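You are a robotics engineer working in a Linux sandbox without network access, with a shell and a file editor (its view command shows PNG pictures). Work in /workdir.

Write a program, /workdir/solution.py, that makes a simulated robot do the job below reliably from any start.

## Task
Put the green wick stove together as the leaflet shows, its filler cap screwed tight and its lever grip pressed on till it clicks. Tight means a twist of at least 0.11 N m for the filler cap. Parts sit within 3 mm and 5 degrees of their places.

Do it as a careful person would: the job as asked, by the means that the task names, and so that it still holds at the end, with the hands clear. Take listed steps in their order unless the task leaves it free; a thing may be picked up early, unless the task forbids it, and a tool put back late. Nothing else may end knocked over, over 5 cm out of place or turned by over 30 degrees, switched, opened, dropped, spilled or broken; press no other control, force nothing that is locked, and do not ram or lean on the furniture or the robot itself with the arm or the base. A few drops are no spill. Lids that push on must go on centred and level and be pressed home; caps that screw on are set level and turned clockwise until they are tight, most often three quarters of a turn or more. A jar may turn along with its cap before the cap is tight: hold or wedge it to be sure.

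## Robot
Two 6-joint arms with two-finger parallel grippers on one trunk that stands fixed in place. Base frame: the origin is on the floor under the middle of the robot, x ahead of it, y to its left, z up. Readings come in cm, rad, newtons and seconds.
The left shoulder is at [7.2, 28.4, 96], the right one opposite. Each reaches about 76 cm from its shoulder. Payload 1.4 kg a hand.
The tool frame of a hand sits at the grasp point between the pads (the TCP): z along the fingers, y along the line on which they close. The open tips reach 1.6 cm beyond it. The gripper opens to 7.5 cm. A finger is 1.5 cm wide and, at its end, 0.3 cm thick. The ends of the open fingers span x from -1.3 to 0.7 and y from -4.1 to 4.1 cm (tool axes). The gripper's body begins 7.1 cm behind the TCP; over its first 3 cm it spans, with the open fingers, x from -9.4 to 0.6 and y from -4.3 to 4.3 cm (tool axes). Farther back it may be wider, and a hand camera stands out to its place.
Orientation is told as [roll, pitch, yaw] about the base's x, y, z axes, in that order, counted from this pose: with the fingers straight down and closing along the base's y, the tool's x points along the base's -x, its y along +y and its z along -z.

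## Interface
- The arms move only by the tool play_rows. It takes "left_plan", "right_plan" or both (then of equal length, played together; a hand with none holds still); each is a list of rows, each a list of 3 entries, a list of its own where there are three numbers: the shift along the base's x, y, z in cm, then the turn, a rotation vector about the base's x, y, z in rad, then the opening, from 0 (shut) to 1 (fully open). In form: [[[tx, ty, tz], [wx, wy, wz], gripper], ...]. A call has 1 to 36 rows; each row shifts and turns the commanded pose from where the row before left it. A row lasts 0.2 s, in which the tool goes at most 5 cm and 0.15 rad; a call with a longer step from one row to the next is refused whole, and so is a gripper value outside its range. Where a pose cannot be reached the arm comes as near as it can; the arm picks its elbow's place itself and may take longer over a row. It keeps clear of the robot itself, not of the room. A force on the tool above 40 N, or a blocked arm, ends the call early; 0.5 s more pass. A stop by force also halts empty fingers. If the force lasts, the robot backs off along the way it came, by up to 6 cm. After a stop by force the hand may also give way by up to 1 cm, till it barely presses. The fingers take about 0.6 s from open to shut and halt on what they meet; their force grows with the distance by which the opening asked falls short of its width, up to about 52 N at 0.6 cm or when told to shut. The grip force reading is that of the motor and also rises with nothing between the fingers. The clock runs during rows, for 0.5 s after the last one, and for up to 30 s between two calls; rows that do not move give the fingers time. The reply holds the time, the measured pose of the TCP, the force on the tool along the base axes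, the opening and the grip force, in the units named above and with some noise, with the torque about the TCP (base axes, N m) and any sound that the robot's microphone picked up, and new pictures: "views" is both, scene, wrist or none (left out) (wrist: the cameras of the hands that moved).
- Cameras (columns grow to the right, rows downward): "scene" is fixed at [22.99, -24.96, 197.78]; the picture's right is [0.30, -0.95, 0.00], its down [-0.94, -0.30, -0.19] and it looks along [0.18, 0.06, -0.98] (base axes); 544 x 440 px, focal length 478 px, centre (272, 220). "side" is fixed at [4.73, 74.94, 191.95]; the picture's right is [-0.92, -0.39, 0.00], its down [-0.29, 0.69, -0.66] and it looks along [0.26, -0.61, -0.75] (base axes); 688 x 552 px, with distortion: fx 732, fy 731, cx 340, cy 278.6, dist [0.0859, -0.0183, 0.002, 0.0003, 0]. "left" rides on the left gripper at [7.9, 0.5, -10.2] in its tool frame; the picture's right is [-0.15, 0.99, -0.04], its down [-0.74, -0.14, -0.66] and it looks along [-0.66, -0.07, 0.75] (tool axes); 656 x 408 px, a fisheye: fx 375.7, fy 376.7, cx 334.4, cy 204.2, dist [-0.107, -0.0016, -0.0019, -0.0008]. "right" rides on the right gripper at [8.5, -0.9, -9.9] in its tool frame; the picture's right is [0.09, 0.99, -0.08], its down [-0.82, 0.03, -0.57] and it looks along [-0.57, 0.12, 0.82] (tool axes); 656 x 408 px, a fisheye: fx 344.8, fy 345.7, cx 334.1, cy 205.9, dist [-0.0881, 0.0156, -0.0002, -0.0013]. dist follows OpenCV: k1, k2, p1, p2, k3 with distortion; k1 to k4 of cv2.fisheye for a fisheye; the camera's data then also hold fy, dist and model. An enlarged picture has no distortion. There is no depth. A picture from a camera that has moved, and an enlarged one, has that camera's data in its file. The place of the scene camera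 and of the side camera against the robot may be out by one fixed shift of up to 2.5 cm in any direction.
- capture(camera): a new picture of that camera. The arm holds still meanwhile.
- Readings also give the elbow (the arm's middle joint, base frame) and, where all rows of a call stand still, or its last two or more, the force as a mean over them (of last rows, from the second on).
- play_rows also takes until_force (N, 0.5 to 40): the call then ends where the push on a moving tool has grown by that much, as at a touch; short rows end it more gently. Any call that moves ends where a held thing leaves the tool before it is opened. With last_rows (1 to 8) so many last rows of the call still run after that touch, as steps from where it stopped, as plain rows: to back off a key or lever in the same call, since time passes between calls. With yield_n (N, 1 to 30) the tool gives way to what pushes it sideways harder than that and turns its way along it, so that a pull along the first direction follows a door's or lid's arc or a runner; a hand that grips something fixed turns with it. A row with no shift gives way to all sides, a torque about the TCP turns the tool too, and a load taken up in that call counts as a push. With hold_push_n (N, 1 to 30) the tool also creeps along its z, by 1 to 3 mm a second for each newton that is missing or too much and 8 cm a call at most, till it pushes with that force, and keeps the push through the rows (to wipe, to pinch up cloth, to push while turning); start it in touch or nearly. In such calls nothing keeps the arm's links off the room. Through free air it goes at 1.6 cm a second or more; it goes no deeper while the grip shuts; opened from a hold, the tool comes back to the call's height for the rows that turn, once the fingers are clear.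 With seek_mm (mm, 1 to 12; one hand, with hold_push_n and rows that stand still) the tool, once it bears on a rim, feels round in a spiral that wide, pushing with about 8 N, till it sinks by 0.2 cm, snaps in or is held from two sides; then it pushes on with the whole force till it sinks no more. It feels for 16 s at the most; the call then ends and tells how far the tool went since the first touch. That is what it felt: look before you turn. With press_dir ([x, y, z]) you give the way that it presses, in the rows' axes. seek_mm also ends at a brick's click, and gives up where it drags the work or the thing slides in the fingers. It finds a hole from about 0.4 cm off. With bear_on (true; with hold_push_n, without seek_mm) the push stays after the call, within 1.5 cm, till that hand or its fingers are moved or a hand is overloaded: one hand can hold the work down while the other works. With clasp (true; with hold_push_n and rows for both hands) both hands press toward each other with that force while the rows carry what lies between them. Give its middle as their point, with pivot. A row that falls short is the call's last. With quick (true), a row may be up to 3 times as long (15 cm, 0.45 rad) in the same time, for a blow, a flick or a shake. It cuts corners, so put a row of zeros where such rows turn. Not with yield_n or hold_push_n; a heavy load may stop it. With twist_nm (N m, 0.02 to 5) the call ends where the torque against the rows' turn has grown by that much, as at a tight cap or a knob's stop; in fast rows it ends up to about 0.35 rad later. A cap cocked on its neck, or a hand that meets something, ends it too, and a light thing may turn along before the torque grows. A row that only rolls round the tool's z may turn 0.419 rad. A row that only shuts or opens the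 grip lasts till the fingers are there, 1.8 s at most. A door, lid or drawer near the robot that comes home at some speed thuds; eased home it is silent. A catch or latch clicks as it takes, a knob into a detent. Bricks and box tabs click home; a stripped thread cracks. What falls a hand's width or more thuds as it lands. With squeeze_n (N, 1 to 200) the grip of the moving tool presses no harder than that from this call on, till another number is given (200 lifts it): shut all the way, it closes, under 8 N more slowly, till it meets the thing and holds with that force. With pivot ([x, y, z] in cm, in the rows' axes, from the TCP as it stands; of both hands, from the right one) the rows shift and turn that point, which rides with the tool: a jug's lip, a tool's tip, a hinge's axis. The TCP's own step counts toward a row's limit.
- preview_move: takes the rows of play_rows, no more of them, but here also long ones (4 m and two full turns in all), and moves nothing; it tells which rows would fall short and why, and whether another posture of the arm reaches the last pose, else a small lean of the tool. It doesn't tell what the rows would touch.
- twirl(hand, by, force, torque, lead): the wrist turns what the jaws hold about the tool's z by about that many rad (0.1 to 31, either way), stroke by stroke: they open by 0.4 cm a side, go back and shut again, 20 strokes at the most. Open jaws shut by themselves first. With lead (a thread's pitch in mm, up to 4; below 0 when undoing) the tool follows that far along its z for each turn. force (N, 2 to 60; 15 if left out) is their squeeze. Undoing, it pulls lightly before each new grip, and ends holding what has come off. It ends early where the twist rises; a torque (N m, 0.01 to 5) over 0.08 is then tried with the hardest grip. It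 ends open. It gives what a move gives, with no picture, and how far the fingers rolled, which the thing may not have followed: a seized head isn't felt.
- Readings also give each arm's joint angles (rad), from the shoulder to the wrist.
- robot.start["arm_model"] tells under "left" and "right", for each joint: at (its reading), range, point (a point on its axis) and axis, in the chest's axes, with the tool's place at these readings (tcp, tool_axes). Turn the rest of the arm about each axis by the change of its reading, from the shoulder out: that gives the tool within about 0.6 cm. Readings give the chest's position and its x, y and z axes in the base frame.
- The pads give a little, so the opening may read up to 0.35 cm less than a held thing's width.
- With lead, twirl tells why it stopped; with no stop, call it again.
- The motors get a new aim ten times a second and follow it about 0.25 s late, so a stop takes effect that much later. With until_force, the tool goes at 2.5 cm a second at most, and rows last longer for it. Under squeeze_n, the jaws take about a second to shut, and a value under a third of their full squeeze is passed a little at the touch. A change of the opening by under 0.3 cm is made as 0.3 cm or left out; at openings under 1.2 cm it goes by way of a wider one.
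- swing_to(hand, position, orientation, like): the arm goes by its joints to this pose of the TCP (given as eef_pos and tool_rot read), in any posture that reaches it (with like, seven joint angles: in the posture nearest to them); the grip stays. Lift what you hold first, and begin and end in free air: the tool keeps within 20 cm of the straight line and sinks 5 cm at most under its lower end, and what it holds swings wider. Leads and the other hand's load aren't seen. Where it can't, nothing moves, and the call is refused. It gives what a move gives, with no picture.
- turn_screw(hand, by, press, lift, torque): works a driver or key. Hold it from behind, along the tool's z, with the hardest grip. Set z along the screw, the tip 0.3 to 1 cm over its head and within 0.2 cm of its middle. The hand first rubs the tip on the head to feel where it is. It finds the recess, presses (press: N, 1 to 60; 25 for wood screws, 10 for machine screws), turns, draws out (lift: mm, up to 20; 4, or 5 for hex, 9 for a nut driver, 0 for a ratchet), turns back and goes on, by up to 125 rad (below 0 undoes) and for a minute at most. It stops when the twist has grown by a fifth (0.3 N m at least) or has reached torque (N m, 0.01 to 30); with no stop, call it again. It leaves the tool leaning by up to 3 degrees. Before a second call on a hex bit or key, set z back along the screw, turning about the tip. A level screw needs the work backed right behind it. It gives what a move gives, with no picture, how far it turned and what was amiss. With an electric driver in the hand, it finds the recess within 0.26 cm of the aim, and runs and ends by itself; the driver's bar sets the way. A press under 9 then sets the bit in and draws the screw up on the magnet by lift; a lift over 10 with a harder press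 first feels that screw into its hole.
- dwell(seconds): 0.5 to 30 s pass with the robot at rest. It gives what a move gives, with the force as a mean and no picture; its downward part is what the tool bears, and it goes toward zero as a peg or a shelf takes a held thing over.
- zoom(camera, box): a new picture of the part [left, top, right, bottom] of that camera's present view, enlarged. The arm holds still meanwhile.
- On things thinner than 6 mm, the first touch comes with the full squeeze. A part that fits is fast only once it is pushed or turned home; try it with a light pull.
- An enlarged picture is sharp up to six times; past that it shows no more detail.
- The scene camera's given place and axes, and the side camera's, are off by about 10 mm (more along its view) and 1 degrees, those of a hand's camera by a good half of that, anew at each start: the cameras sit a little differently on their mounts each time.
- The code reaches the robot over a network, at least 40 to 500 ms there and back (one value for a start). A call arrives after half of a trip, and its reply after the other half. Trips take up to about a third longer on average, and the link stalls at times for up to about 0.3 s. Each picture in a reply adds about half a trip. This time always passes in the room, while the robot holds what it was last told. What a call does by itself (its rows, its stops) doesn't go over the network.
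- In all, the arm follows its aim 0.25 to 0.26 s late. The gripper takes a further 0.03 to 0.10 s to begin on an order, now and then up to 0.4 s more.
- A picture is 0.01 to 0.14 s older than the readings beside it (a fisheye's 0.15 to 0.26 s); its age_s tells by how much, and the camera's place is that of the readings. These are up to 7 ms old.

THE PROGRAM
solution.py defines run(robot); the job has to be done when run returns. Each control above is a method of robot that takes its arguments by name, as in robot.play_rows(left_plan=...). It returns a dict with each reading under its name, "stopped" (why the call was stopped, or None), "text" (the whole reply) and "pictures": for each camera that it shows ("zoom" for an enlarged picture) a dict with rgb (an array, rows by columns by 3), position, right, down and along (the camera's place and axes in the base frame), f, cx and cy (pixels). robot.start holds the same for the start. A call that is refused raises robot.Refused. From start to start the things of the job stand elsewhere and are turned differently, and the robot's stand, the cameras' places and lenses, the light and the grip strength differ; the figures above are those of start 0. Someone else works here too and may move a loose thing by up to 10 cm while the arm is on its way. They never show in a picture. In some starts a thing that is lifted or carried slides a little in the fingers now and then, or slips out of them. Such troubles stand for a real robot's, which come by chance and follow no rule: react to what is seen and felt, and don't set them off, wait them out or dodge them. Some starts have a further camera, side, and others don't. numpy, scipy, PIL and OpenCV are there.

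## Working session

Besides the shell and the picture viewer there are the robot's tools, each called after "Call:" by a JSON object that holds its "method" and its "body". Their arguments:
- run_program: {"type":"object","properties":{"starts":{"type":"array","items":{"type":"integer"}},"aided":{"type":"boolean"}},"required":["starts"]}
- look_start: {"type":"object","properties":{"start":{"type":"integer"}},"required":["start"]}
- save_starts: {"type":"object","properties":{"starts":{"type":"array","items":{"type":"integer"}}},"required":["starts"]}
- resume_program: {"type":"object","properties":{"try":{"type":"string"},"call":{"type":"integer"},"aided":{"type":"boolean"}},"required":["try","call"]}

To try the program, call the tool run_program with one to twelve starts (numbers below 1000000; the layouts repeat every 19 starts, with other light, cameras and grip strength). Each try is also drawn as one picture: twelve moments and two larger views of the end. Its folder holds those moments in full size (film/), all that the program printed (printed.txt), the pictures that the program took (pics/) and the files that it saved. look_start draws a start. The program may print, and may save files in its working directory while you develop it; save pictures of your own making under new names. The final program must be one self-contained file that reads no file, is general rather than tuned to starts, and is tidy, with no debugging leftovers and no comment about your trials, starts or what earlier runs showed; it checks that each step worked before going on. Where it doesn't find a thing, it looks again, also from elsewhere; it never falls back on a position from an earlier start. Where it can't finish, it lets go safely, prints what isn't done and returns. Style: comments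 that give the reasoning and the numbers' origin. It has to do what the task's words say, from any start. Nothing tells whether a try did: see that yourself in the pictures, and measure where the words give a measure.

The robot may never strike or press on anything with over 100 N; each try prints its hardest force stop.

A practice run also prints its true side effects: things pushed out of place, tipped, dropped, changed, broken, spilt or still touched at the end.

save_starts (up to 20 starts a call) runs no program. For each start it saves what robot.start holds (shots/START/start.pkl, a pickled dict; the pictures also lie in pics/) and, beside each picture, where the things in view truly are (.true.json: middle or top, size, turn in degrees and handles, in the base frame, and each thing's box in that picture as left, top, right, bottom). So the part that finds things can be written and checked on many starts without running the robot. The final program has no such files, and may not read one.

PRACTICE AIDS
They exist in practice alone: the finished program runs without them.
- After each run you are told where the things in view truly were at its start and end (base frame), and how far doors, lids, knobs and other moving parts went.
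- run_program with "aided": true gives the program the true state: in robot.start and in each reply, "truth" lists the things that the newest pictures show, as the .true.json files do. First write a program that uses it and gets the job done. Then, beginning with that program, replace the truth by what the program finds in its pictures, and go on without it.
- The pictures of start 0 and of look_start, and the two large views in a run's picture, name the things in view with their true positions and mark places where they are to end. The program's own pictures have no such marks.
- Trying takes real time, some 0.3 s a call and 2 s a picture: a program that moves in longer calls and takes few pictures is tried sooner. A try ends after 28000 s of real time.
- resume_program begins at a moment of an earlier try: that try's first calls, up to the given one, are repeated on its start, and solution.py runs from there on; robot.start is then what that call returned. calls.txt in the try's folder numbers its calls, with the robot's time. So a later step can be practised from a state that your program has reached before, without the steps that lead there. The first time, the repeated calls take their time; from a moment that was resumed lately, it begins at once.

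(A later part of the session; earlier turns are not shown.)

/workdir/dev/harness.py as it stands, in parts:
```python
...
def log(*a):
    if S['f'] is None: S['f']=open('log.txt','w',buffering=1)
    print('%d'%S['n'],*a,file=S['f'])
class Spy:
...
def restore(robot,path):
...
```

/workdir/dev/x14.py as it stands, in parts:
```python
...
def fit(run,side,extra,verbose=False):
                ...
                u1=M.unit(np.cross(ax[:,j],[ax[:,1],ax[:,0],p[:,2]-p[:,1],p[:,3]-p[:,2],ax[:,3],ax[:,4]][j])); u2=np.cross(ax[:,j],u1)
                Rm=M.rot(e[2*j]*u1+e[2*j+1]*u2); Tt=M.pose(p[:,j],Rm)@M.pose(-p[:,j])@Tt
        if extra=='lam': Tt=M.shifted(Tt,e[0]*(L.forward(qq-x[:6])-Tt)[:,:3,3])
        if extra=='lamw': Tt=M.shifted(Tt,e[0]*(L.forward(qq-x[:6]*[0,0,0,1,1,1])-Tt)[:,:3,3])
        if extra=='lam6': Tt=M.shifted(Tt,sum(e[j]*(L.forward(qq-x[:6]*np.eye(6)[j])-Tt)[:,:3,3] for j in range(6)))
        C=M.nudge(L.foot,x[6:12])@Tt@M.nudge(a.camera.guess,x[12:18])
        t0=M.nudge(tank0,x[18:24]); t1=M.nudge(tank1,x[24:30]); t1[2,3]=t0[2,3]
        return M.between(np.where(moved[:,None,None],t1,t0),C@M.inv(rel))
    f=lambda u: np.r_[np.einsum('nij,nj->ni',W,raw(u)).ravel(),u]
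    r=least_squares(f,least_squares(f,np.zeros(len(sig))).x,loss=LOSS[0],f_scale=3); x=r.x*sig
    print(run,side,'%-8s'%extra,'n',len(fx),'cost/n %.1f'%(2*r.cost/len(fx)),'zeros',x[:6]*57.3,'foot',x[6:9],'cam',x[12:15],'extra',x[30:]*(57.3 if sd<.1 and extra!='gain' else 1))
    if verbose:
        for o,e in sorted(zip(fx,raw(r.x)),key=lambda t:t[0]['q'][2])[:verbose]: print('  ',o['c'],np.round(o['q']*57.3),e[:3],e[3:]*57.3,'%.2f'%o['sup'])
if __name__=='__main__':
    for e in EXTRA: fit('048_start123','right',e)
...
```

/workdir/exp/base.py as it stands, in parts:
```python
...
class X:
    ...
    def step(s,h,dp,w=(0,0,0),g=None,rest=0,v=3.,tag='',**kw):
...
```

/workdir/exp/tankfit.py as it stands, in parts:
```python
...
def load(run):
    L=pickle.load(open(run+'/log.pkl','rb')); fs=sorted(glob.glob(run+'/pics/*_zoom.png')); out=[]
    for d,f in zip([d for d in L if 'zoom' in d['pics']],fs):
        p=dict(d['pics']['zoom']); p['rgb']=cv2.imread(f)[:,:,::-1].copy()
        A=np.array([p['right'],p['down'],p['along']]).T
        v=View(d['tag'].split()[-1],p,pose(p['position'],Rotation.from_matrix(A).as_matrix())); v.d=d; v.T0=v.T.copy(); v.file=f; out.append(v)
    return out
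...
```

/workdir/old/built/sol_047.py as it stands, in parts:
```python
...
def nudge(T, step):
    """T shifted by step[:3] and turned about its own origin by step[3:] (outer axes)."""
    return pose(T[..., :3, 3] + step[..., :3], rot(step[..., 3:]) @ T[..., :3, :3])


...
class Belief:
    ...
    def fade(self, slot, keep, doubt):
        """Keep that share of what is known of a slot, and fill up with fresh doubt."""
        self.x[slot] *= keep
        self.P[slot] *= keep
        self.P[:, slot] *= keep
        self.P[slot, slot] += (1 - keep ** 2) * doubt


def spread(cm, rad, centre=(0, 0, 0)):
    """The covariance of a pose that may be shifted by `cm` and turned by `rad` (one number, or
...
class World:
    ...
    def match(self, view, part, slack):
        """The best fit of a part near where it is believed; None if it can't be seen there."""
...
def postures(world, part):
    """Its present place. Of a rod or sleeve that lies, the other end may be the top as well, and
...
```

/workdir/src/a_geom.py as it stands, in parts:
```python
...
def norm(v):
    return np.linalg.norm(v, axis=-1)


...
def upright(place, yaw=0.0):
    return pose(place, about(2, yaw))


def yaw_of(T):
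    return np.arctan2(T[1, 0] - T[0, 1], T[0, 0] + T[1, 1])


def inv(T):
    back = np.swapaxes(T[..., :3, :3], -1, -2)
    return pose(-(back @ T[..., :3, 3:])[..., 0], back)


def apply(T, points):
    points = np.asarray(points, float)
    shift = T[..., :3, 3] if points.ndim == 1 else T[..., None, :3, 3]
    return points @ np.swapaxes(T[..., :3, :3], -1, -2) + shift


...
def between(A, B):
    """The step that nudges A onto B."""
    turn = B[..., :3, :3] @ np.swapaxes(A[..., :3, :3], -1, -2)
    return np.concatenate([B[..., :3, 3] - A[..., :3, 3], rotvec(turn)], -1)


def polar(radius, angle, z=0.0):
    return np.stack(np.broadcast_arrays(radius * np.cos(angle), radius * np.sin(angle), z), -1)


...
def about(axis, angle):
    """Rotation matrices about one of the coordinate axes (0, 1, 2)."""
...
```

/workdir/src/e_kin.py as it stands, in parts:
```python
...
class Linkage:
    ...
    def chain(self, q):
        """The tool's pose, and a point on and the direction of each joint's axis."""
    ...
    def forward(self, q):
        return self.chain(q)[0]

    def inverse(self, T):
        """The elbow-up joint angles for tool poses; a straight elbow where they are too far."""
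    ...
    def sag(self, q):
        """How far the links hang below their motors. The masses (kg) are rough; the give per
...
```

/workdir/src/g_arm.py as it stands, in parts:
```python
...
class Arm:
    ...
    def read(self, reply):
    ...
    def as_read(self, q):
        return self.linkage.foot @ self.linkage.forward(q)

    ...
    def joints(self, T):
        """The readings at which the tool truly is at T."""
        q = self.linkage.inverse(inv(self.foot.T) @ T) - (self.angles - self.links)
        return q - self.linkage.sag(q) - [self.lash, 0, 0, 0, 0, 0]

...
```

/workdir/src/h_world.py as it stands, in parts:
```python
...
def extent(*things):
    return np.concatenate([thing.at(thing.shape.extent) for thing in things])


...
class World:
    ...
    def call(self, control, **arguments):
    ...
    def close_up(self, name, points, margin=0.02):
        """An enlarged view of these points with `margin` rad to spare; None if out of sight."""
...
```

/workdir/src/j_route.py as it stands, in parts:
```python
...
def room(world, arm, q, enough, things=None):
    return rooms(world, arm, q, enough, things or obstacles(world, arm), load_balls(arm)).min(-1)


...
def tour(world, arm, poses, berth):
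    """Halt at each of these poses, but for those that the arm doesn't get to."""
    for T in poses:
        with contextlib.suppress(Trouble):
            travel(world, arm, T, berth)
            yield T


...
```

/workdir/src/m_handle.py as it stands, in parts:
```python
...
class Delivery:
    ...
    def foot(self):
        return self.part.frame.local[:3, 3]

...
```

```bash
cd /workdir; sed -n '/^def viewpoints/,$p' src/j_route.py; sed -n '/^def travel/,/^def /p' src/j_route.py; grep -n LEEWAY src/j_route.py | head -3
```

```text
def viewpoints(world, arm, target, berth, things=None):
    """Tool poses that have the target well in view, with the free space round each."""
    random, foot, count = world.random, arm.linkage.foot[:3, 3], 2500
    places = foot * [1, 1, 0] + polar(random.uniform(18, 58, count),
                                      bearing(target - foot) + random.uniform(-1.2, 1.2, count),
                                      world.level + random.uniform(15, 36, count))
    turns = random.normal(0, [0, 0, 0, 0.2, 0.2, 0.35], (count, 6))
    poses = nudge(aimed(arm, places, target), turns)
    poses = np.r_[[arm.T], poses[places[:, 0] > 10]]  # what is behind the robot isn't known
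    x, y, z = apply(inv(poses @ arm.camera.local), target).T
    poses = poses[(np.abs(x) < 0.6 * z) & (np.abs(y / z + 0.15) < 0.25) & (z > 24)]
    poses = poses[arm.leeway(poses) > 0.15][:400]
    free = room(world, arm, arm.joints(poses), berth + 3, things)
    return poses[free > berth], free[free > berth]


def varied(arm, poses, count):
    """So many of the poses, as different from each other as can be, from the outside in."""
    q, chosen = arm.joints(poses) * [2, 2, 1, 1, 1, 0.7], []
    for _ in range(min(count, len(poses))):
        chosen.append(cdist(q, np.r_[[q.mean(0)], q[chosen]]).min(1).argmax())
    return poses[sorted(chosen, key=lambda index: -arm.outward * q[index, 0])]


def watch(world, arm, target, busy, load=(0, 0, 0, 0)):
    """Keep out of the way of the other arm, which is to take a load (a ball on its tool) through
    the poses `busy`. Have the camera on the target from its side, as its own sees no depth."""
    worker = world.other(arm)
    stops = worker.joints(np.array(busy))
    way = np.concatenate([np.linspace(a, b, 5) for a, b in zip(stops, np.roll(stops, 1, 0))])
    centres, radii = worker.balls(way, np.array([(0, 0, -9, 10.0), (0, 0, 1, 5.0), load]))
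    swept = Balls(centres.reshape(-1, 3), np.tile(radii + SHYNESS, len(way)))
    things = obstacles(world, arm) + [swept]
    poses, free = viewpoints(world, arm, target, 3.5, things)
    if not len(poses):
        return park(world, arm)
    rays = (poses @ arm.camera.local)[:, :3, 3] - target
    hand = Thing("hand", hand_shape(2.0), busy[-1])
    in_sight = cast(world.things(worker.held) + [hand], target, rays)[0] > 1
    merit = (in_sight + np.minimum(np.abs(unit(rays) @ busy[-1][:3, 1]), 0.7) + 0.05 * free
             - 0.004 * norm(rays) + 0.2 * (norm(between(arm.T, poses)) < 1e-6))
    if norm(between(arm.T, poses[merit.argmax()])) > 1e-6:
        travel(world, arm, poses[merit.argmax()])
def travel(world, arm, T, berth=BERTH):
    arm.follow(route(world, arm, arm.joints(T), berth), 3.0 if arm.held else 4.0)
    arm.droop = arm.lead


def tour(world, arm, poses, berth):
7:LEEWAY = 0.08  # rad kept from joint limits: the command lies up to that far from the reading
65:    nodes = np.clip(nodes, *(arm.linkage.limits + [1.5 * LEEWAY, -1.5 * LEEWAY]).T)
```

```bash
cd /workdir; cat > dev/postures.py <<'E'
from harness import *
import n_job as M
def go(robot,ck,count=45):
    robot=Spy(robot); w=restore(robot,'/workdir/runs/'+ck); a=w.arms[1]; rng=np.random.default_rng(1); out=[]
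    lim=a.linkage.limits; q=rng.uniform(lim[:,0]+.12,lim[:,1]-.12,(1500000,6)); q[:,0]=rng.uniform(-1,1.2,len(q)); q[:,1]=rng.uniform(-.5,1.4,len(q)); q[:,2]=.5+1.8*rng.uniform(0,1,len(q))**2
    T=a.foot.T@a.linkage.forward(q+a.angles-a.q); x,y,z=M.apply(M.inv(T@a.camera.local),w.tank.middle).T
    ok=(abs(x)<.6*z)&(abs(y/z+.15)<.3)&(z>19)&(z<42)&(T[:,2,3]>w.level+12); q,T=q[ok][:1500],T[ok][:1500]
    ok=M.room(w,a,q,8)>5; T=T[ok]; log('poses',len(T))
    q=a.joints(T)*[1,2,3,1,1,.4]; ch=[]
    for _ in range(count): ch.append(M.cdist(q,np.r_[[q.mean(0)],q[ch]]).min(1).argmax())
    T=T[sorted(ch,key=lambda i:q[i,0])]
    for _ in M.tour(w,a,T,4):
        r=w.call('dwell',seconds=.5); v=w.close_up('right',M.extent(w.tank),.06)
        out.append(dict(reply={k:x for k,x in r.items() if k!='pictures'},q=a.q,links=a.links,view=v)); log(a.q*57.3,np.array(r['right_joint angles'])*57.3)
    pickle.dump(out,open('postures.pkl','wb'))
E
cat > solution.py <<'E'
import sys; sys.path.insert(0,'/workdir/dev')
from postures import go
def run(robot): go(robot,'048_start123/ck_survey.pkl')
E
```

```text
(no output)
```

Call:
{"method": "resume_program", "body": {"try": "048_start123", "call": 81}}

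```text
start 123: the program ran to its end; ended at 522 s after 143 calls; force stops 0; side effects: none; picture: runs/049_start123/film.png
truly, at the start (base frame, cm): stove tank middle [59.7, -7.6, 78.0], turned -97.0 degrees; stove wick middle [47.2, -50.5, 79.0], turned -51.0 degrees; stove wick middle [49.1, -46.7, 79.0], turned -79.0 degrees; stove wick middle [36.6, 19.5, 79.0], turned 43.0 degrees; stove wick middle [37.1, 9.4, 79.0], turned 26.0 degrees; stove wick middle [40.4, 19.7, 79.0], turned -15.0 degrees; stove wick middle [40.5, 16.3, 79.0], turned -139.0 degrees; stove wick middle [40.7, 13.0, 79.0], turned -166.0 degrees; stove wick middle [40.9, 9.6, 79.0], turned -7.0 degrees; narrow burner sleeve middle [55.6, 38.3, 77.0], turned -146.0 degrees; wide burner sleeve middle [44.5, -32.3, 77.5], turned 159.0 degrees; heat shield middle [70.5, -27.6, 77.9], turned -2.0 degrees; flame spreader middle [55.3, -33.9, 74.6], turned -85.0 degrees; stove post middle [50.9, -42.9, 80.6], turned 97.0 degrees; stove post middle [37.0, 12.8, 80.6], turned 128.0 degrees; stove post middle [36.8, 16.2, 80.6], turned 173.0 degrees
truly, at the end (base frame, cm): stove tank middle [59.7, -7.6, 78.0], turned -97.0 degrees; stove wick middle [47.2, -50.5, 79.0], turned -51.0 degrees; stove wick middle [49.1, -46.7, 79.0], turned -79.0 degrees; stove wick middle [36.6, 19.5, 79.0], turned 43.0 degrees; stove wick middle [37.1, 9.4, 79.0], turned 26.0 degrees; stove wick middle [40.4, 19.7, 79.0], turned -15.0 degrees; stove wick middle [40.5, 16.3, 79.0], turned -139.0 degrees; stove wick middle [40.7, 13.0, 79.0], turned -166.0 degrees; stove wick middle [40.9, 9.6, 79.0], turned -7.0 degrees; narrow burner sleeve middle [55.6, 38.3, 77.0], turned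 -146.0 degrees; wide burner sleeve middle [44.5, -32.3, 77.5], turned 159.0 degrees; heat shield middle [70.5, -27.6, 77.9], turned -2.0 degrees; flame spreader middle [55.3, -33.9, 74.6], turned -85.0 degrees; stove post middle [50.9, -42.9, 80.6], turned 97.0 degrees; stove post middle [37.0, 12.8, 80.6], turned 128.0 degrees; stove post middle [36.8, 16.2, 80.6], turned 173.0 degrees
```

```bash
cd /workdir; cp old/built/sol_047.py solution.py; cat runs/049_start123/log.txt | sed 's/  */ /g' | head -14; cd dev; cat > x15.py <<'E'
import sys,pickle
from harness import *
import n_job as M
class R: pass
run,ck=sys.argv[1:3]
out=[]
for i,o in enumerate(pickle.load(open(f'/workdir/runs/{run}/postures.pkl','rb'))):
    w=restore(R(),f'/workdir/runs/{ck}/ck_survey.pkl'); a=w.arms[1]; a.q,a.links=o['q'],o['links']; w.belief.fade(a.play,0,a.PLAY); v=o['view']
    fit=w.match(v,w.tank,M.spread(.9,.02))
    if fit is None or fit.support<.62: print('bad',i,fit and fit.support); continue
    T=M.nudge(w.tank.T,fit.step[:6])
    out.append(dict(c=i,side='right',q=a.q,links=a.links,rel=M.inv(T)@v.T,info=fit.information,sup=fit.support,tank=w.tank.T,reply=o['reply']))
pickle.dump(out,open(f'/workdir/tmp/fix_{run}.pkl','wb')); os.system(f'cp /workdir/runs/{ck}/ck_survey.pkl /workdir/runs/{run}/')
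from x14 import *
fit(run,'right','none',50)
E
python x15.py 049_start123 048_start123 | sed 's/  */ /g; s/\[ /[/g'
```

```text
0 poses 1000
4 [ -18.15 36.22 128.02 -74.26 -64.98 -100.07] [ -18.11 36.21 0. 128.01 -74.32 25.1 -100.1 ]
7 [-15.51 16.12 112.54 51.12 -70.89 -19.51] [-15.53 16.1 0. 112.59 51.23 19.08 -19.48]
10 [ -15.85 34.13 72.81 47.02 -56.55 -104.38] [ -15.93 33.98 0. 73. 46.81 33.52 -104.29]
13 [-15.96 46.83 82.25 5.02 -78.93 108.02] [-15.99 46.93 0. 82.11 5.39 11.12 107.78]
16 [-13.31 28.01 90.88 75.9 -55.87 91.04] [-13.29 28.02 0. 90.82 75.92 34.21 91.11]
20 [ -12.83 61.51 58.74 7.56 -78.61 -110.34] [ -12.89 61.48 0. 58.62 7.91 11.4 -110.53]
23 [-12.83 44.08 78.17 67.61 -80.89 24.2 ] [-12.78 43.89 0. 78.39 67.33 9.11 24.52]
26 [-12.23 23.95 126.34 -35.48 -75.24 104. ] [-12.2 23.89 0. 126.4 -35.53 14.78 104. ]
29 [ -10.43 66.3 34.22 35.12 -56.57 -100.64] [ -10.43 66.53 0. 33.81 35.41 33.41 -100.79]
33 [-10.39 70.27 27.41 78.2 -68.24 103.16] [-10.43 70.31 0. 27.27 78.33 21.77 103.2 ]
36 [ -4.99 -6.93 112.05 68.79 -34.81 96.79] [ -4.99 -6.88 0. 112.14 68.82 55.12 96.78]
40 [ -4.53 2.05 116.71 45.01 -29.91 -109.39] [ -4.53 2.12 0. 116.72 45.1 60.11 -109.39]
44 [ -3.95 52.63 59.69 78.49 -38.97 84.21] [-4.01 52.49 0. 59.88 78.33 51.11 84.29]
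049_start123 right none n 45 cost/n 21.0 zeros [0.71 -0.14 1.01 -6.53 0.62 -1.28] foot [-0.4 0.1 0.19] cam [-0.56 -0.13 0.83] extra []
 9 [-10. 70. 27. 78. -68. 103.] [-0.84 -0.19 0.7 ] [0.08 -0.69 -0.37] 0.88
 30 [33. 56. 30. 78. 6. 49.] [-0.65 0.33 0.56] [0.33 -0.41 -0.07] 0.87
 32 [35. 38. 32. 76. 35. -55.] [-0.05 0.15 0.42] [0.04 -0.11 -0.09] 0.91
 8 [-10. 66. 34. 35. -57. -101.] [-0.71 -0.29 0.68] [0.02 -0.4 -0.13] 0.76
 42 [56. 61. 35. 38. 76. -109.] [0.09 0.19 -0.08] [0.11 0.31 -0.04] 0.86
 25 [23. 60. 38. 59. -7. -101.] [-0.47 -0.1 0.48] [0.04 -0.62 -0.43] 0.90
 17 [4. 31. 40. 72. -18. -72.] [-0.13 -0.07 0.36] [-0.13 -0.33 -0.1 ] 0.90
 19 [8. 41. 40. 70. -39. 70.] [-0.46 0.2 0.56] [0.12 -0.17 -0.07] 0.92
 38 [49. 55. 49. 50. 47. 105.] [0.29 0.17 0. ] [0.02 0. 0.01] 0.86
 31 [33. 56. 53. 37. 30. -72.] [-0.03 0.18 0.05] [-0.09 -0.01 0.06] 0.90
 18 [5. 50. 56. 66. -26. -106.] [-0.3 0.07 0.16] [0.2 -0.32 -0.1 ] 0.89
 29 [29. 33. 56. 79. 13. 11.] [0.42 0.08 -0.03] [-0.12 -0.01 0.11] 0.88
 5 [-13. 62. 59. 8. -79. -110.] [-0.29 -0.08 0.15] [0.02 -0.33 -0.37] 0.84
 12 [-4. 53. 60. 78. -39. 84.] [-0.37 0.04 0.13] [0.08 -0.06 0.04] 0.91
 37 [47. 59. 68. 78. 74. -90.] [-0.07 0.01 -0.07] [0.04 0.17 0.16] 0.93
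 24 [22. 16. 69. 57. -8. -107.] [0.28 -0.03 -0.07] [-0.23 0.17 -0.01] 0.92
 15 [-0. 24. 69. 75. -28. 71.] [0.32 -0.06 -0.07] [-0.03 0.18 0.01] 0.88
 2 [-16. 34. 73. 47. -57. -104.] [0.27 -0.1 -0.17] [-0.08 0.16 0.1 ] 0.90
 39 [50. 42. 74. 70. 42. 68.] [0.2 0.1 0.01] [-0.03 -0.16 0.29] 0.73
 6 [-13. 44. 78. 68. -81. 24.] [0.17 -0.11 -0.21] [0.11 0.28 -0.14] 0.91
 3 [-16. 47. 82. 5. -79. 108.] [0.06 0.04 -0.12] [-0.09 0.33 0.03] 0.91
 23 [21. 10. 83. 39. -5. 103.] [0.3 0.06 -0.07] [0.05 0.24 -0.04] 0.89
 34 [44. 31. 83. 77. 60. -74.] [0.09 -0.02 -0.05] [-0.05 0.1 0.33] 0.90
 43 [62. 21. 84. 46. 49. 99.] [0.3 0.04 0.01] [0.1 -0.16 -0.15] 0.88
 36 [47. 38. 87. 10. 72. -80.] [0.01 -0.01 -0.12] [0.06 0.15 -0.06] 0.77
 4 [-13. 28. 91. 76. -56. 91.] [-0.05 0.12 -0.22] [-0. 0.23 0.12] 0.93
 16 [2. 32. 96. 10. -34. -47.] [0.07 0.08 -0.14] [0.17 0.12 0.09] 0.86
 26 [23. 8. 100. 16. 5. -100.] [0.18 -0.12 -0.13] [-0.28 0.2 -0.08] 0.93
 13 [-4. 37. 104. 31. -79. 107.] [-0.11 0.16 -0.2 ] [-0.06 0.21 0.19] 0.84
 22 [19. 3. 104. 75. -14. -37.] [0.22 0.03 -0.17] [-0.22 -0.15 0.26] 0.88
 28 [27. 19. 107. 33. 2. 101.] [0.02 0.07 -0.14] [0.07 0.12 0.06] 0.85
 41 [54. 16. 107. 70. 76. 26.] [-0.53 -0.34 0.46] [0.22 -0.68 -0.05] 0.83
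 35 [44. 39. 109. -43. 59. -100.] [-0.07 -0. -0.06] [0.35 0.12 0.18] 0.87
 10 [-5. -7. 112. 69. -35. 97.] [0.06 0.01 -0.18] [-0.07 0.12 0.11] 0.92
 1 [-16. 16. 113. 51. -71. -20.] [0.14 -0.06 -0.09] [0.09 0.03 -0.05] 0.87
 11 [-5. 2. 117. 45. -30. -109.] [0.08 -0.1 -0.19] [-0.06 0.03 -0.06] 0.88
 44 [63. 16. 117. 14. 59. -85.] [-0.01 -0.15 -0.06] [0.07 0.14 -0.09] 0.88
 21 [12. 19. 121. -4. -38. 27.] [0.04 0.13 -0.1 ] [-0.01 -0.31 0.28] 0.81
 7 [-12. 24. 126. -35. -75. 104.] [-0.17 0.16 -0.16] [0.09 0.27 0.09] 0.90
 20 [9. 0. 127. 27. -41. 103.] [-0.11 0.06 -0.19] [0.01 0.23 0.07] 0.80
 0 [-18. 36. 128. -74. -65. -100.] [-0.11 0.11 -0.15] [0.06 0.26 -0.1 ] 0.76
 27 [27. 20. 129. -32. 13. 96.] [-0.07 -0.1 -0.02] [-0.25 0.05 -0.01] 0.90
 33 [39. 34. 129. -41. 36. -90.] [-0.17 -0.12 -0.05] [-0.11 0.16 -0.07] 0.87
 40 [52. -10. 129. 39. 24. -23.] [0.2 -0.09 -0.1 ] [-0.08 -0.14 0.09] 0.86
 14 [-1. 2. 129. -14. -7. -71.] [0.07 -0.13 -0.17] [-0.01 0.09 -0.14] 0.84
```

Call:
{"method": "save_starts", "body": {"starts": [123]}}

```text
shots/123: start.pkl, pics/000_scene.true.json, pics/000_right.true.json, pics/000_left.true.json, pics/000_side.true.json
```

```bash
cd /workdir; cmp solution.py old/built/sol_047.py && echo same; tail -3 runs/048_start125/calls.txt
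```

```text
same
1541 4900.6 s play_rows
1542 4906.8 s play_rows
1543 4914.4 s play_rows
```

```bash
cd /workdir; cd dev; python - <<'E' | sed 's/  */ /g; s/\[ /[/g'
from x14 import *
run='049_start123'
w=restore(R(),f'/workdir/runs/{run}/ck_survey.pkl'); a=w.arms[1]; L=a.linkage
fx=pickle.load(open(f'/workdir/tmp/fix_{run}.pkl','rb'))
th=[t for t in json.load(open('/workdir/shots/123/pics/000_scene.true.json'))['things'] if 'tank' in t['name']][0]; print(th, w.tank.T[:3,3], M.yaw_of(w.tank.T)*57.3)
yaw=np.radians(th['yaw']+180); tank=M.upright([*(np.array(th['centre'][:2])-1.6*.93*M.polar(1,yaw)[:2]),th['foot_top_z'][0]],yaw); print(tank[:3,3])
rows=[]
for o in fx:
    Tr=a.as_read(o['q']); Tt=tank@o['rel']@M.inv(M.nudge(a.camera.guess,np.r_[-.5,-.15,.7,w.belief.x[a.camera.slot][3:]]))
    Tm=L.foot@L.forward(o['q']+L.sag(o['q'])+np.radians([0,0,.5,-6.3,.6,-1.3]))
    Z=M.about(2,-o['q'][0]); e=M.between(Tr,Tt); m=M.between(Tr,Tm)
    rows.append((o['q'][2],o['c'],np.round(o['q']*57.3),np.round(Tr[:3,3]),'err',Z@e[:3],'%.2f'%M.norm(e[:3]),'res',Z@(e-m)[:3],Z@(e-m)[3:]*57.3))
for r in sorted(rows,key=lambda r:r[0])[:32]: print(*r[1:])
E
```

```text
{'name': 'stove tank', 'centre': [59.7, -7.6, 78.0], 'size': [25.4, 22.4, 9.5], 'yaw': -97.0, 'tilt': 0, 'foot_top_z': [73.3, 82.8], 'box': [243, 200, 329, 287]} [60.18 -8.34 73.46] 83.45882077382593
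[59.52 -9.08 73.3 ]
9 [-10. 70. 27. 78. -68. 103.] [62. -23. 98.] err [-0.03 0.51 -0.74] 0.90 res [-0.94 0.53 -0.05] [0.08 0.46 0.92]
30 [33. 56. 30. 78. 6. 49.] [49. -0. 94.] err [1.27 0.47 -0.11] 1.36 res [-1.05 0.69 0.06] [-0.37 0.38 0.28]
32 [35. 38. 32. 76. 35. -55.] [52. -13. 114.] err [0.3 1.11 0.79] 1.40 res [-1.51 1.25 0.25] [-0.35 -0.43 0.38]
8 [-10. 66. 34. 35. -57. -101.] [73. -31. 94.] err [0.23 0.53 0.66] 0.88 res [-1.19 0.69 0.05] [0.35 -0.08 0.27]
42 [56. 61. 35. 38. 76. -109.] [52. 7. 109.] err [-0.81 2.09 0.73] 2.36 res [-1.28 2.08 0.68] [-0.8 -0.41 0.57]
25 [23. 60. 38. 59. -7. -101.] [62. -9. 90.] err [1.05 0.9 0.63] 1.52 res [-1.08 1.08 0.18] [0.23 -0.07 0.68]
17 [4. 31. 40. 72. -18. -72.] [56. -26. 112.] err [0.55 0.21 1.19] 1.33 res [-1.63 0.45 0.25] [0.26 -0.3 0.23]
19 [8. 41. 40. 70. -39. 70.] [53. -10. 110.] err [0.22 0.24 0.04] 0.32 res [-1.53 0.4 0.05] [-0.19 0.03 0.43]
38 [49. 55. 49. 50. 47. 105.] [52. 9. 91.] err [0.09 1.69 1.03] 1.98 res [-1.57 1.79 0.67] [-0.15 -0.1 0.13]
31 [33. 56. 53. 37. 30. -72.] [62. -8. 91.] err [-0.02 1.09 1.08] 1.53 res [-1.57 1.21 0.66] [-0.24 -0.63 0.27]
18 [5. 50. 56. 66. -26. -106.] [58. -22. 88.] err [0.77 0.39 0.45] 0.98 res [-1.59 0.58 0.53] [0.03 -0.27 0.28]
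29 [29. 33. 56. 79. 13. 11.] [44. -13. 100.] err [0.31 1.03 0.28] 1.11 res [-2.12 1.27 0.56] [-0.28 -0.36 0.08]
5 [-13. 62. 59. 8. -79. -110.] [70. -29. 94.] err [-0.83 0.27 1.09] 1.39 res [-1.63 0.36 0.63] [0.46 -0.03 0.57]
12 [-4. 53. 60. 78. -39. 84.] [51. -19. 91.] err [-0.14 0.07 -0.59] 0.62 res [-1.75 0.22 0.44] [0.08 -0.06 0.42]
37 [47. 59. 68. 78. 74. -90.] [49. -9. 93.] err [-0.49 1.59 -0.09] 1.67 res [-1.27 1.59 0.66] [-0.35 -0.47 0.41]
24 [22. 16. 69. 57. -8. -107.] [52. -13. 111.] err [-0.45 1.02 1.84] 2.15 res [-2.32 1.19 0.6 ] [0.17 -0.89 0.3 ]
15 [-0. 24. 69. 75. -28. 71.] [46. -18. 105.] err [-0.57 0.11 0.25] 0.63 res [-2.56 0.31 0.5 ] [0.04 -0.3 0.35]
2 [-16. 34. 73. 47. -57. -104.] [59. -33. 99.] err [-0.66 -0.26 1.2 ] 1.39 res [-2.47 -0.11 0.81] [0.55 -0.58 -0.02]
39 [50. 42. 74. 70. 42. 68.] [38. -4. 88.] err [0.78 1.53 -0.07] 1.72 res [-1.33 1.68 0.63] [-0.29 -0.02 -0.17]
6 [-13. 44. 78. 68. -81. 24.] [48. -22. 100.] err [-1.72 -0.02 -0.55] 1.81 res [-2.4 0.01 0.76] [-0.04 -0.58 0.56]
3 [-16. 47. 82. 5. -79. 108.] [58. -27. 100.] err [-1.97 -0.24 0.49] 2.04 res [-2.31 -0.26 0.71] [0.31 -0.53 0.46]
23 [21. 10. 83. 39. -5. 103.] [50. -7. 112.] err [-1.01 0.98 1.75] 2.24 res [-2.42 1.14 0.53] [-0.16 -0.3 0.37]
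34 [44. 31. 83. 77. 60. -74.] [44. -17. 103.] err [-0.17 1.67 -0.08] 1.68 res [-1.49 1.72 0.53] [-0.35 -0.56 0.21]
43 [62. 21. 84. 46. 49. 99.] [37. 7. 101.] err [0.51 2.01 1.19] 2.39 res [-1.15 2.11 0.55] [-0.13 0.12 0.27]
36 [47. 38. 87. 10. 72. -80.] [51. -8. 101.] err [-0.82 1.7 0.92] 2.10 res [-1.32 1.71 0.75] [-0.65 -0.46 0.49]
4 [-13. 28. 91. 76. -56. 91.] [44. -22. 100.] err [-1.13 -0.33 -0.25] 1.20 res [-2.29 -0.25 0.63] [0.34 -0.37 0.38]
16 [2. 32. 96. 10. -34. -47.] [58. -22. 89.] err [-0.37 0.23 1.59] 1.65 res [-2.12 0.49 0.86] [-0.11 -0.64 -0.04]
26 [23. 8. 100. 16. 5. -100.] [55. -15. 108.] err [-1.04 1.08 2.23] 2.69 res [-2.15 1.22 0.67] [0.13 -0.95 0.39]
13 [-4. 37. 104. 31. -79. 107.] [47. -16. 96.] err [-1.81 0.15 0.33] 1.84 res [-2.23 0.13 0.72] [0.26 -0.49 0.35]
22 [19. 3. 104. 75. -14. -37.] [28. -21. 97.] err [0.43 0.69 -0.16] 0.83 res [-2.1 0.98 0.54] [-0.02 -0.47 -0.03]
28 [27. 19. 107. 33. 2. 101.] [43. -7. 89.] err [0.03 0.96 1.1 ] 1.46 res [-1.89 1.11 0.57] [-0.18 -0.16 0.22]
41 [54. 16. 107. 70. 76. 26.] [34. -18. 101.] err [0.91 1.12 -0.32] 1.48 res [-0.32 1.19 0.43] [-0.18 0.32 0.27]
```

```bash
cd /workdir/dev; cat > x16.py <<'E'
"""error model: shift taken up by the joints through a damped inverse"""
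import sys,pickle
from harness import *
import n_job as M
from scipy.optimize import least_squares
class R: pass
def load(run,side):
    w=restore(R(),f'/workdir/runs/{run}/ck_survey.pkl'); a=w.arms[side=='right']; L=a.linkage
    fx=[o for o in pickle.load(open(f'/workdir/tmp/fix_{run}.pkl','rb')) if o['side']==side]
    q=np.array([o['q'] for o in fx]); T,pts,axes=L.chain(q); W=[]
    for i,o in enumerate(fx):
        C=np.linalg.inv(o['info']+np.diag([1e-6]*6+[1/.002**2,1/.04**2,1/.04**2]))[:6,:6]
        J=np.concatenate([np.cross(axes[i],o['tank'][:3,3]-M.apply(a.foot.T,pts[i])),axes[i]],1).T
        W.append(np.linalg.cholesky(np.linalg.inv(C+J@a.PLAY@J.T+np.diag([.012**2]*3+[.0007**2]*3))).T)
    return a,fx,q,np.array(W)
def dls(L,q,s,lam,wr):
    T,p,ax=L.chain(q); J=np.concatenate([np.cross(ax,T[:,None,:3,3]-p),wr*ax],-1)  # n,joint,6
    return (J@np.linalg.solve(np.swapaxes(J,1,2)@J+lam**2*np.eye(6),np.broadcast_to(s*[1,1,1,wr,wr,wr],(len(q),6))[...,None]))[...,0]
def fit(data,foot=(.75,.012),shift=(1.5,1e-6),lam=(5,1.),wr=(30,1.),at=0,verbose=0,tag='',iters=1):
    a,fx,q,W=data; L=a.linkage
    tank0=fx[0]['tank']; moved=np.array([M.norm(o['tank'][:3,3]-tank0[:3,3])>1.5 for o in fx]); tank1=fx[-1]['tank']; rel=np.array([o['rel'] for o in fx])
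    sig=np.r_[[.03]*3,[.05]*3,np.repeat(foot,3),[.5]*3,[.009]*3,[1,1,1,.0005,.0005,.03],[1,1,.001,1e-5,1e-5,.03],np.repeat(shift,3),lam[1],wr[1]]
    def raw(u):
        x=u*sig; qq=q+L.sag(q)+x[:6]; l,r=lam[0]*np.exp(x[36]),wr[0]*np.exp(x[37])
        goal=M.nudge(L.forward(qq),x[30:36])
        qq=qq+dls(L,qq if at else q,x[30:36],l,r)
        for _ in range(iters-1): qq=qq+dls(L,qq,M.between(L.forward(qq),goal),l,r)
        C=M.nudge(L.foot,x[6:12])@L.forward(qq)@M.nudge(a.camera.guess,x[12:18])
        t0=M.nudge(tank0,x[18:24]); t1=M.nudge(tank1,x[24:30]); t1[2,3]=t0[2,3]
        return M.between(np.where(moved[:,None,None],t1,t0),C@M.inv(rel))
    f=lambda u: np.r_[np.einsum('nij,nj->ni',W,raw(u)).ravel(),u]
    r=least_squares(f,least_squares(f,np.zeros(len(sig)),max_nfev=40).x,loss='soft_l1',f_scale=3,max_nfev=40); x=r.x*sig
    print(tag,'n',len(fx),'c/n %.1f'%(2*r.cost/len(fx)),'z',x[:6]*57.3,'foot',x[6:12]*[1,1,1,57,57,57],'cam',x[12:15],'s',x[30:33],'lam %.1f wr %.0f'%(lam[0]*np.exp(x[36]),wr[0]*np.exp(x[37])),'tank',tank0[:3,3]+x[18:21])
    for o,e in sorted(zip(fx,raw(r.x)),key=lambda t:-M.norm(t[1][:3]))[:verbose]: print('  ',o['c'],np.round(o['q']*57.3),e[:3],e[3:]*57.3,'%.2f'%o['sup'])
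    return x
if __name__=='__main__':
    d=load('049_start123','right')
    fit(d,verbose=3); fit(d,at=1); fit(d,foot=(1e-4,1e-6),verbose=3); fit(d,foot=(1e-4,1e-6),at=1);  fit(d,foot=(1e-4,1e-6),at=1,iters=2)
E
python x16.py | sed 's/  */ /g; s/\[ /[/g'
```

```text
 n 45 c/n 19.1 z [1.19 0.18 0.74 -6.48 0.71 -1.4 ] foot [0.12 -0.18 -0.09 0.22 -0.55 0.18] cam [-0.56 -0.13 0.89] s [-1.46 0.3 0.93] lam 5.4 wr 221 tank [59.97 -8.03 73.63]
 30 [33. 56. 30. 78. 6. 49.] [-0.55 0.56 0.7 ] [0.34 -0.4 -0.04] 0.87
 9 [-10. 70. 27. 78. -68. 103.] [-0.27 -0.58 0.83] [0.04 -0.68 -0.31] 0.88
 8 [-10. 66. 34. 35. -57. -101.] [-0.14 -0.49 0.82] [0.01 -0.39 -0.14] 0.76
 n 45 c/n 18.8 z [1.03 0.15 0.7 -6.53 0.65 -1.39] foot [0.11 -0.12 -0.12 0.2 -0.44 0.16] cam [-0.56 -0.12 0.89] s [-1.54 0.3 1.03] lam 5.6 wr 218 tank [59.98 -8.13 73.66]
 n 45 c/n 20.6 z [1.04 -0.34 0.89 -6.52 0.7 -1.43] foot [-0. -0. 0. 0. -0. -0.] cam [-0.55 -0.13 0.92] s [-1.14 0.4 0.68] lam 5.4 wr 207 tank [60.18 -8.09 73.27]
 30 [33. 56. 30. 78. 6. 49.] [-0.63 0.53 0.65] [0.39 -0.3 -0.05] 0.87
 9 [-10. 70. 27. 78. -68. 103.] [-0.33 -0.57 0.81] [-0.16 -0.68 -0.31] 0.88
 8 [-10. 66. 34. 35. -57. -101.] [-0.18 -0.5 0.77] [-0.19 -0.41 -0.17] 0.76
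 n 45 c/n 19.9 z [0.97 -0.2 0.72 -6.53 0.63 -1.39] foot [0. -0. -0. 0. -0. 0.] cam [-0.55 -0.12 0.92] s [-1.62 0.31 1.06] lam 5.4 wr 212 tank [59.85 -8.23 73.62]
 n 45 c/n 19.6 z [1.07 -0.31 0.78 -6.48 0.64 -1.38] foot [0. -0. -0. 0. -0. 0.] cam [-0.54 -0.13 0.91] s [-1.72 0.25 1.16] lam 7.9 wr 253 tank [59.6 -8.17 73.81]
```

```bash
cd /workdir/dev; cat > x17.py <<'E'
from x16 import *
a,fx,q,W=load('049_start123','right'); L=a.linkage
keep=(q[:,2]>1.15)&(abs(q[:,4])<1.1)
x=fit((a,[o for o,k in zip(fx,keep) if k],q[keep],W[keep]),foot=(2,.002),shift=(1e-6,1e-6),verbose=2)
tank=M.upright([59.52,-9.08,73.3],np.radians(83))
Tt=np.array([tank@o['rel']@M.inv(M.nudge(a.camera.guess,x[12:18])) for o in fx]); qt=L.inverse(M.inv(L.foot)@Tt)
for i in np.argsort(q[:,2])[np.r_[0:14,14:45:2]]: print(i,np.round(q[i]*57.3),np.round((qt[i]-q[i]-L.sag(q[i]))*57.3,1),'%.1f'%M.norm((qt[i]-q[i]-L.sag(q[i]))*57.3))
E
python x17.py | sed 's/  */ /g; s/\[ /[/g'
```

```text
 n 22 c/n 3.3 z [0.52 -0.44 0.26 -5.66 0.41 -1.36] foot [-1.08 0.38 0.21 -0.02 -0.4 0. ] cam [-0.57 -0.12 0.82] s [0. 0. 0.] lam 5.0 wr 30 tank [60.44 -8.43 73.4 ]
 2 [-16. 34. 73. 47. -57. -104.] [0.13 -0.16 0.1 ] [-0.11 -0.01 0.05] 0.90
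 20 [9. 0. 127. 27. -41. 103.] [-0.17 0.04 -0.05] [0.02 0.17 0.04] 0.80
9 [-10. 70. 27. 78. -68. 103.] [0.5 -4.2 8.5 -9.4 0.6 -1.8] 13.5
30 [33. 56. 30. 78. 6. 49.] [0.9 -5.5 10.3 -10.4 1. -0.9] 15.7
32 [35. 38. 32. 76. 35. -55.] [1.7 -6.9 11.4 -9.8 1.6 -0.1] 16.7
8 [-10. 66. 34. 35. -57. -101.] [0.5 -5.5 11.1 -11.5 0.6 -1.1] 17.0
42 [56. 61. 35. 38. 76. -109.] [2.3 -5.4 8.8 -6.2 2.6 2.1] 12.7
25 [23. 60. 38. 59. -7. -101.] [0.9 -4.8 8.8 -9.6 0.6 -1.1] 14.0
17 [4. 31. 40. 72. -18. -72.] [0.3 -5.8 8.9 -9. 0.4 -1.2] 14.0
19 [8. 41. 40. 70. -39. 70.] [0.5 -6. 10.3 -10.3 0.7 -1.3] 15.8
38 [49. 55. 49. 50. 47. 105.] [2.2 -5.1 8.2 -7.5 1.8 0.9] 12.6
31 [33. 56. 53. 37. 30. -72.] [1.3 -5.8 9.7 -9.6 1.4 -0.4] 14.9
18 [5. 50. 56. 66. -26. -106.] [0.5 -4.9 7.9 -8.9 0.7 -1.2] 13.0
29 [29. 33. 56. 79. 13. 11.] [1.9 -6.3 8.7 -8.2 1.1 0.3] 13.7
5 [-13. 62. 59. 8. -79. -110.] [0.1 -4.3 7.3 -8. 0.1 -2.2] 11.9
12 [-4. 53. 60. 78. -39. 84.] [0.2 -5.1 8.5 -9.5 0.5 -1.4] 13.8
37 [47. 59. 68. 78. 74. -90.] [2.2 -1.3 2.4 0.2 0.3 6.4] 7.3
15 [-0. 24. 69. 75. -28. 71.] [0.4 -6.6 8.3 -8.1 0.5 -1.1] 13.4
39 [50. 42. 74. 70. 42. 68.] [2.5 -2.9 4. -4.8 0.7 2. ] 7.6
3 [-16. 47. 82. 5. -79. 108.] [-0.4 -5.2 8.5 -9.3 -0.2 -1.6] 13.7
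34 [44. 31. 83. 77. 60. -74.] [2.7 -2.3 2.9 -1.9 0.5 4.3] 6.6
36 [47. 38. 87. 10. 72. -80.] [2.3 -3.4 3.9 -3.3 2.3 2.2] 7.2
16 [2. 32. 96. 10. -34. -47.] [0.5 -5.3 7.1 -8.1 0.9 -1.2] 12.1
13 [-4. 37. 104. 31. -79. 107.] [0. -4.8 6.9 -8.5 0.4 -1.3] 12.0
28 [27. 19. 107. 33. 2. 101.] [2. -4.6 5.1 -6.6 1.6 0.1] 9.9
35 [44. 39. 109. -43. 59. -100.] [2.4 -2.8 4.3 -7.7 3. -1.8] 10.2
1 [-16. 16. 113. 51. -71. -20.] [-0.5 -4.6 4.9 -4. 0.3 -3.8] 8.7
44 [63. 16. 117. 14. 59. -85.] [3.5 -1.8 1.1 -1.5 2.9 3. ] 6.0
7 [-12. 24. 126. -35. -75. 104.] [-0.4 -4.6 5.7 -7.6 -0. -1.3] 10.6
0 [-18. 36. 128. -74. -65. -100.] [-0.7 -3.3 5.6 -9.5 -0.4 -0.4] 11.6
33 [39. 34. 129. -41. 36. -90.] [2.4 -3.1 4.4 -7.1 2.5 -0.4] 9.5
14 [-1. 2. 129. -14. -7. -71.] [0.5 -5.7 4.7 -5.2 0.6 -1.2] 9.1
```

```bash
cd /workdir/dev; python - <<'E' | sed 's/  */ /g; s/\[ /[/g'
s=open('x16.py').read()
s=s.replace("tag='',iters=1)","tag='',iters=1,cap=None,total=0)").replace("lam[1],wr[1]]","lam[1],wr[1],1.]")
s=s.replace("        qq=qq+dls(L,qq if at else q,x[30:36],l,r)\n","""        dq=dls(L,qq if at else q,x[30:36],l,r)
        if cap:
            c=cap[1]*np.exp(x[38]); dq=dq+total*x[:6]; qq=qq-total*x[:6]
            dq=np.clip(dq,-c,c) if cap[0]=='clip' else dq*np.minimum(1,c/(1e-9+np.linalg.norm(dq,cap[0],axis=1)))[:,None]
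        qq=qq+dq
""").replace("'tank',tank0","'cap %.1f'%(cap[1]*np.exp(x[38])*57.3) if cap else '','tank',tank0").replace("least_squares(f,np.zeros(len(sig)),max_nfev=40)","least_squares(f,np.r_[np.zeros(30),INIT/sig[30:33]*(shift[0]>.1),np.zeros(6)],max_nfev=40)").replace("class R: pass","class R: pass\nINIT=np.array([-2.4,-.4,.6])")
open('x16.py','w').write(s)
from x16 import *
d=load('049_start123','right')
for cap in ((2,.2),(np.inf,.15),('clip',.15)):
  for total in (0,1):
    fit(d,foot=(.2,.005),shift=(2.5,1e-6),lam=(1,1.),wr=(50,1.),cap=cap,total=total,tag=(cap[0],total),verbose=1)
E
```

```text
(2, 0) n 45 c/n 5.7 z [0.6 0.23 -0.01 -5.72 0.59 -1.31] foot [0.02 0.02 -0.01 0.11 -0.67 0.02] cam [-0.58 -0.12 0.91] s [-2.08 0.03 0.69] lam 0.4 wr 14 cap 8.5 tank [59.63 -8.73 73.67]
 8 [-10. 66. 34. 35. -57. -101.] [0.29 -0.31 0.4 ] [0.01 -0.35 -0.07] 0.76
(2, 1) n 45 c/n 13.7 z [-0.5 0.24 -0. -5.84 0.55 0.57] foot [0.07 0.06 -0.06 0.11 -0.77 0.01] cam [-0.61 -0.54 0.74] s [-3.86 -0.17 2.21] lam 2.6 wr 313 cap 18.0 tank [58.16 -9.97 75.13]
 41 [54. 16. 107. 70. 76. 26.] [0.01 -1.14 -0.09] [-0.99 0.02 -0.05] 0.83
(inf, 0) n 45 c/n 5.8 z [0.52 0.23 0. -5.73 0.58 -1.31] foot [0.03 0.02 -0.01 0.11 -0.68 0.01] cam [-0.57 -0.12 0.91] s [-2.2 0.05 0.64] lam 0.4 wr 11 cap 7.6 tank [59.53 -8.8 73.63]
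 8 [-10. 66. 34. 35. -57. -101.] [0.32 -0.32 0.44] [0. -0.33 -0.05] 0.76
(inf, 1) n 45 c/n 13.9 z [-0.46 0.33 0. -5.91 0.55 0.55] foot [0.07 0.06 -0.06 0.12 -0.78 0.02] cam [-0.61 -0.54 0.75] s [-3.76 -0.3 2.47] lam 2.7 wr 276 cap 12.8 tank [58.25 -10.04 75.33]
 41 [54. 16. 107. 70. 76. 26.] [-0.01 -1.13 -0.18] [-1. 0.05 -0.04] 0.83
('clip', 0) n 45 c/n 19.1 z [1.1 0.15 0.74 -6.44 0.71 -1.41] foot [0.01 -0.01 -0. 0.22 -0.54 0.03] cam [-0.55 -0.13 0.9 ] s [-1.45 0.31 0.77] lam 5.3 wr 238 cap 5.3 tank [59.97 -8.08 73.57]
 30 [33. 56. 30. 78. 6. 49.] [-0.53 0.57 0.72] [0.32 -0.39 -0.04] 0.87
('clip', 1) n 45 c/n 21.7 z [1.1 -0.4 -0.17 -5.35 0.6 -1.67] foot [0.02 0. -0.05 0.04 -0.29 0.03] cam [-0.56 -0.04 0.93] s [-1.8 -0.07 1.81] lam 0.4 wr 81 cap 6.0 tank [59.54 -8.38 74.96]
 9 [-10. 70. 27. 78. -68. 103.] [0.32 -0.44 1.14] [-0.24 -1.9 -0.37] 0.88
```

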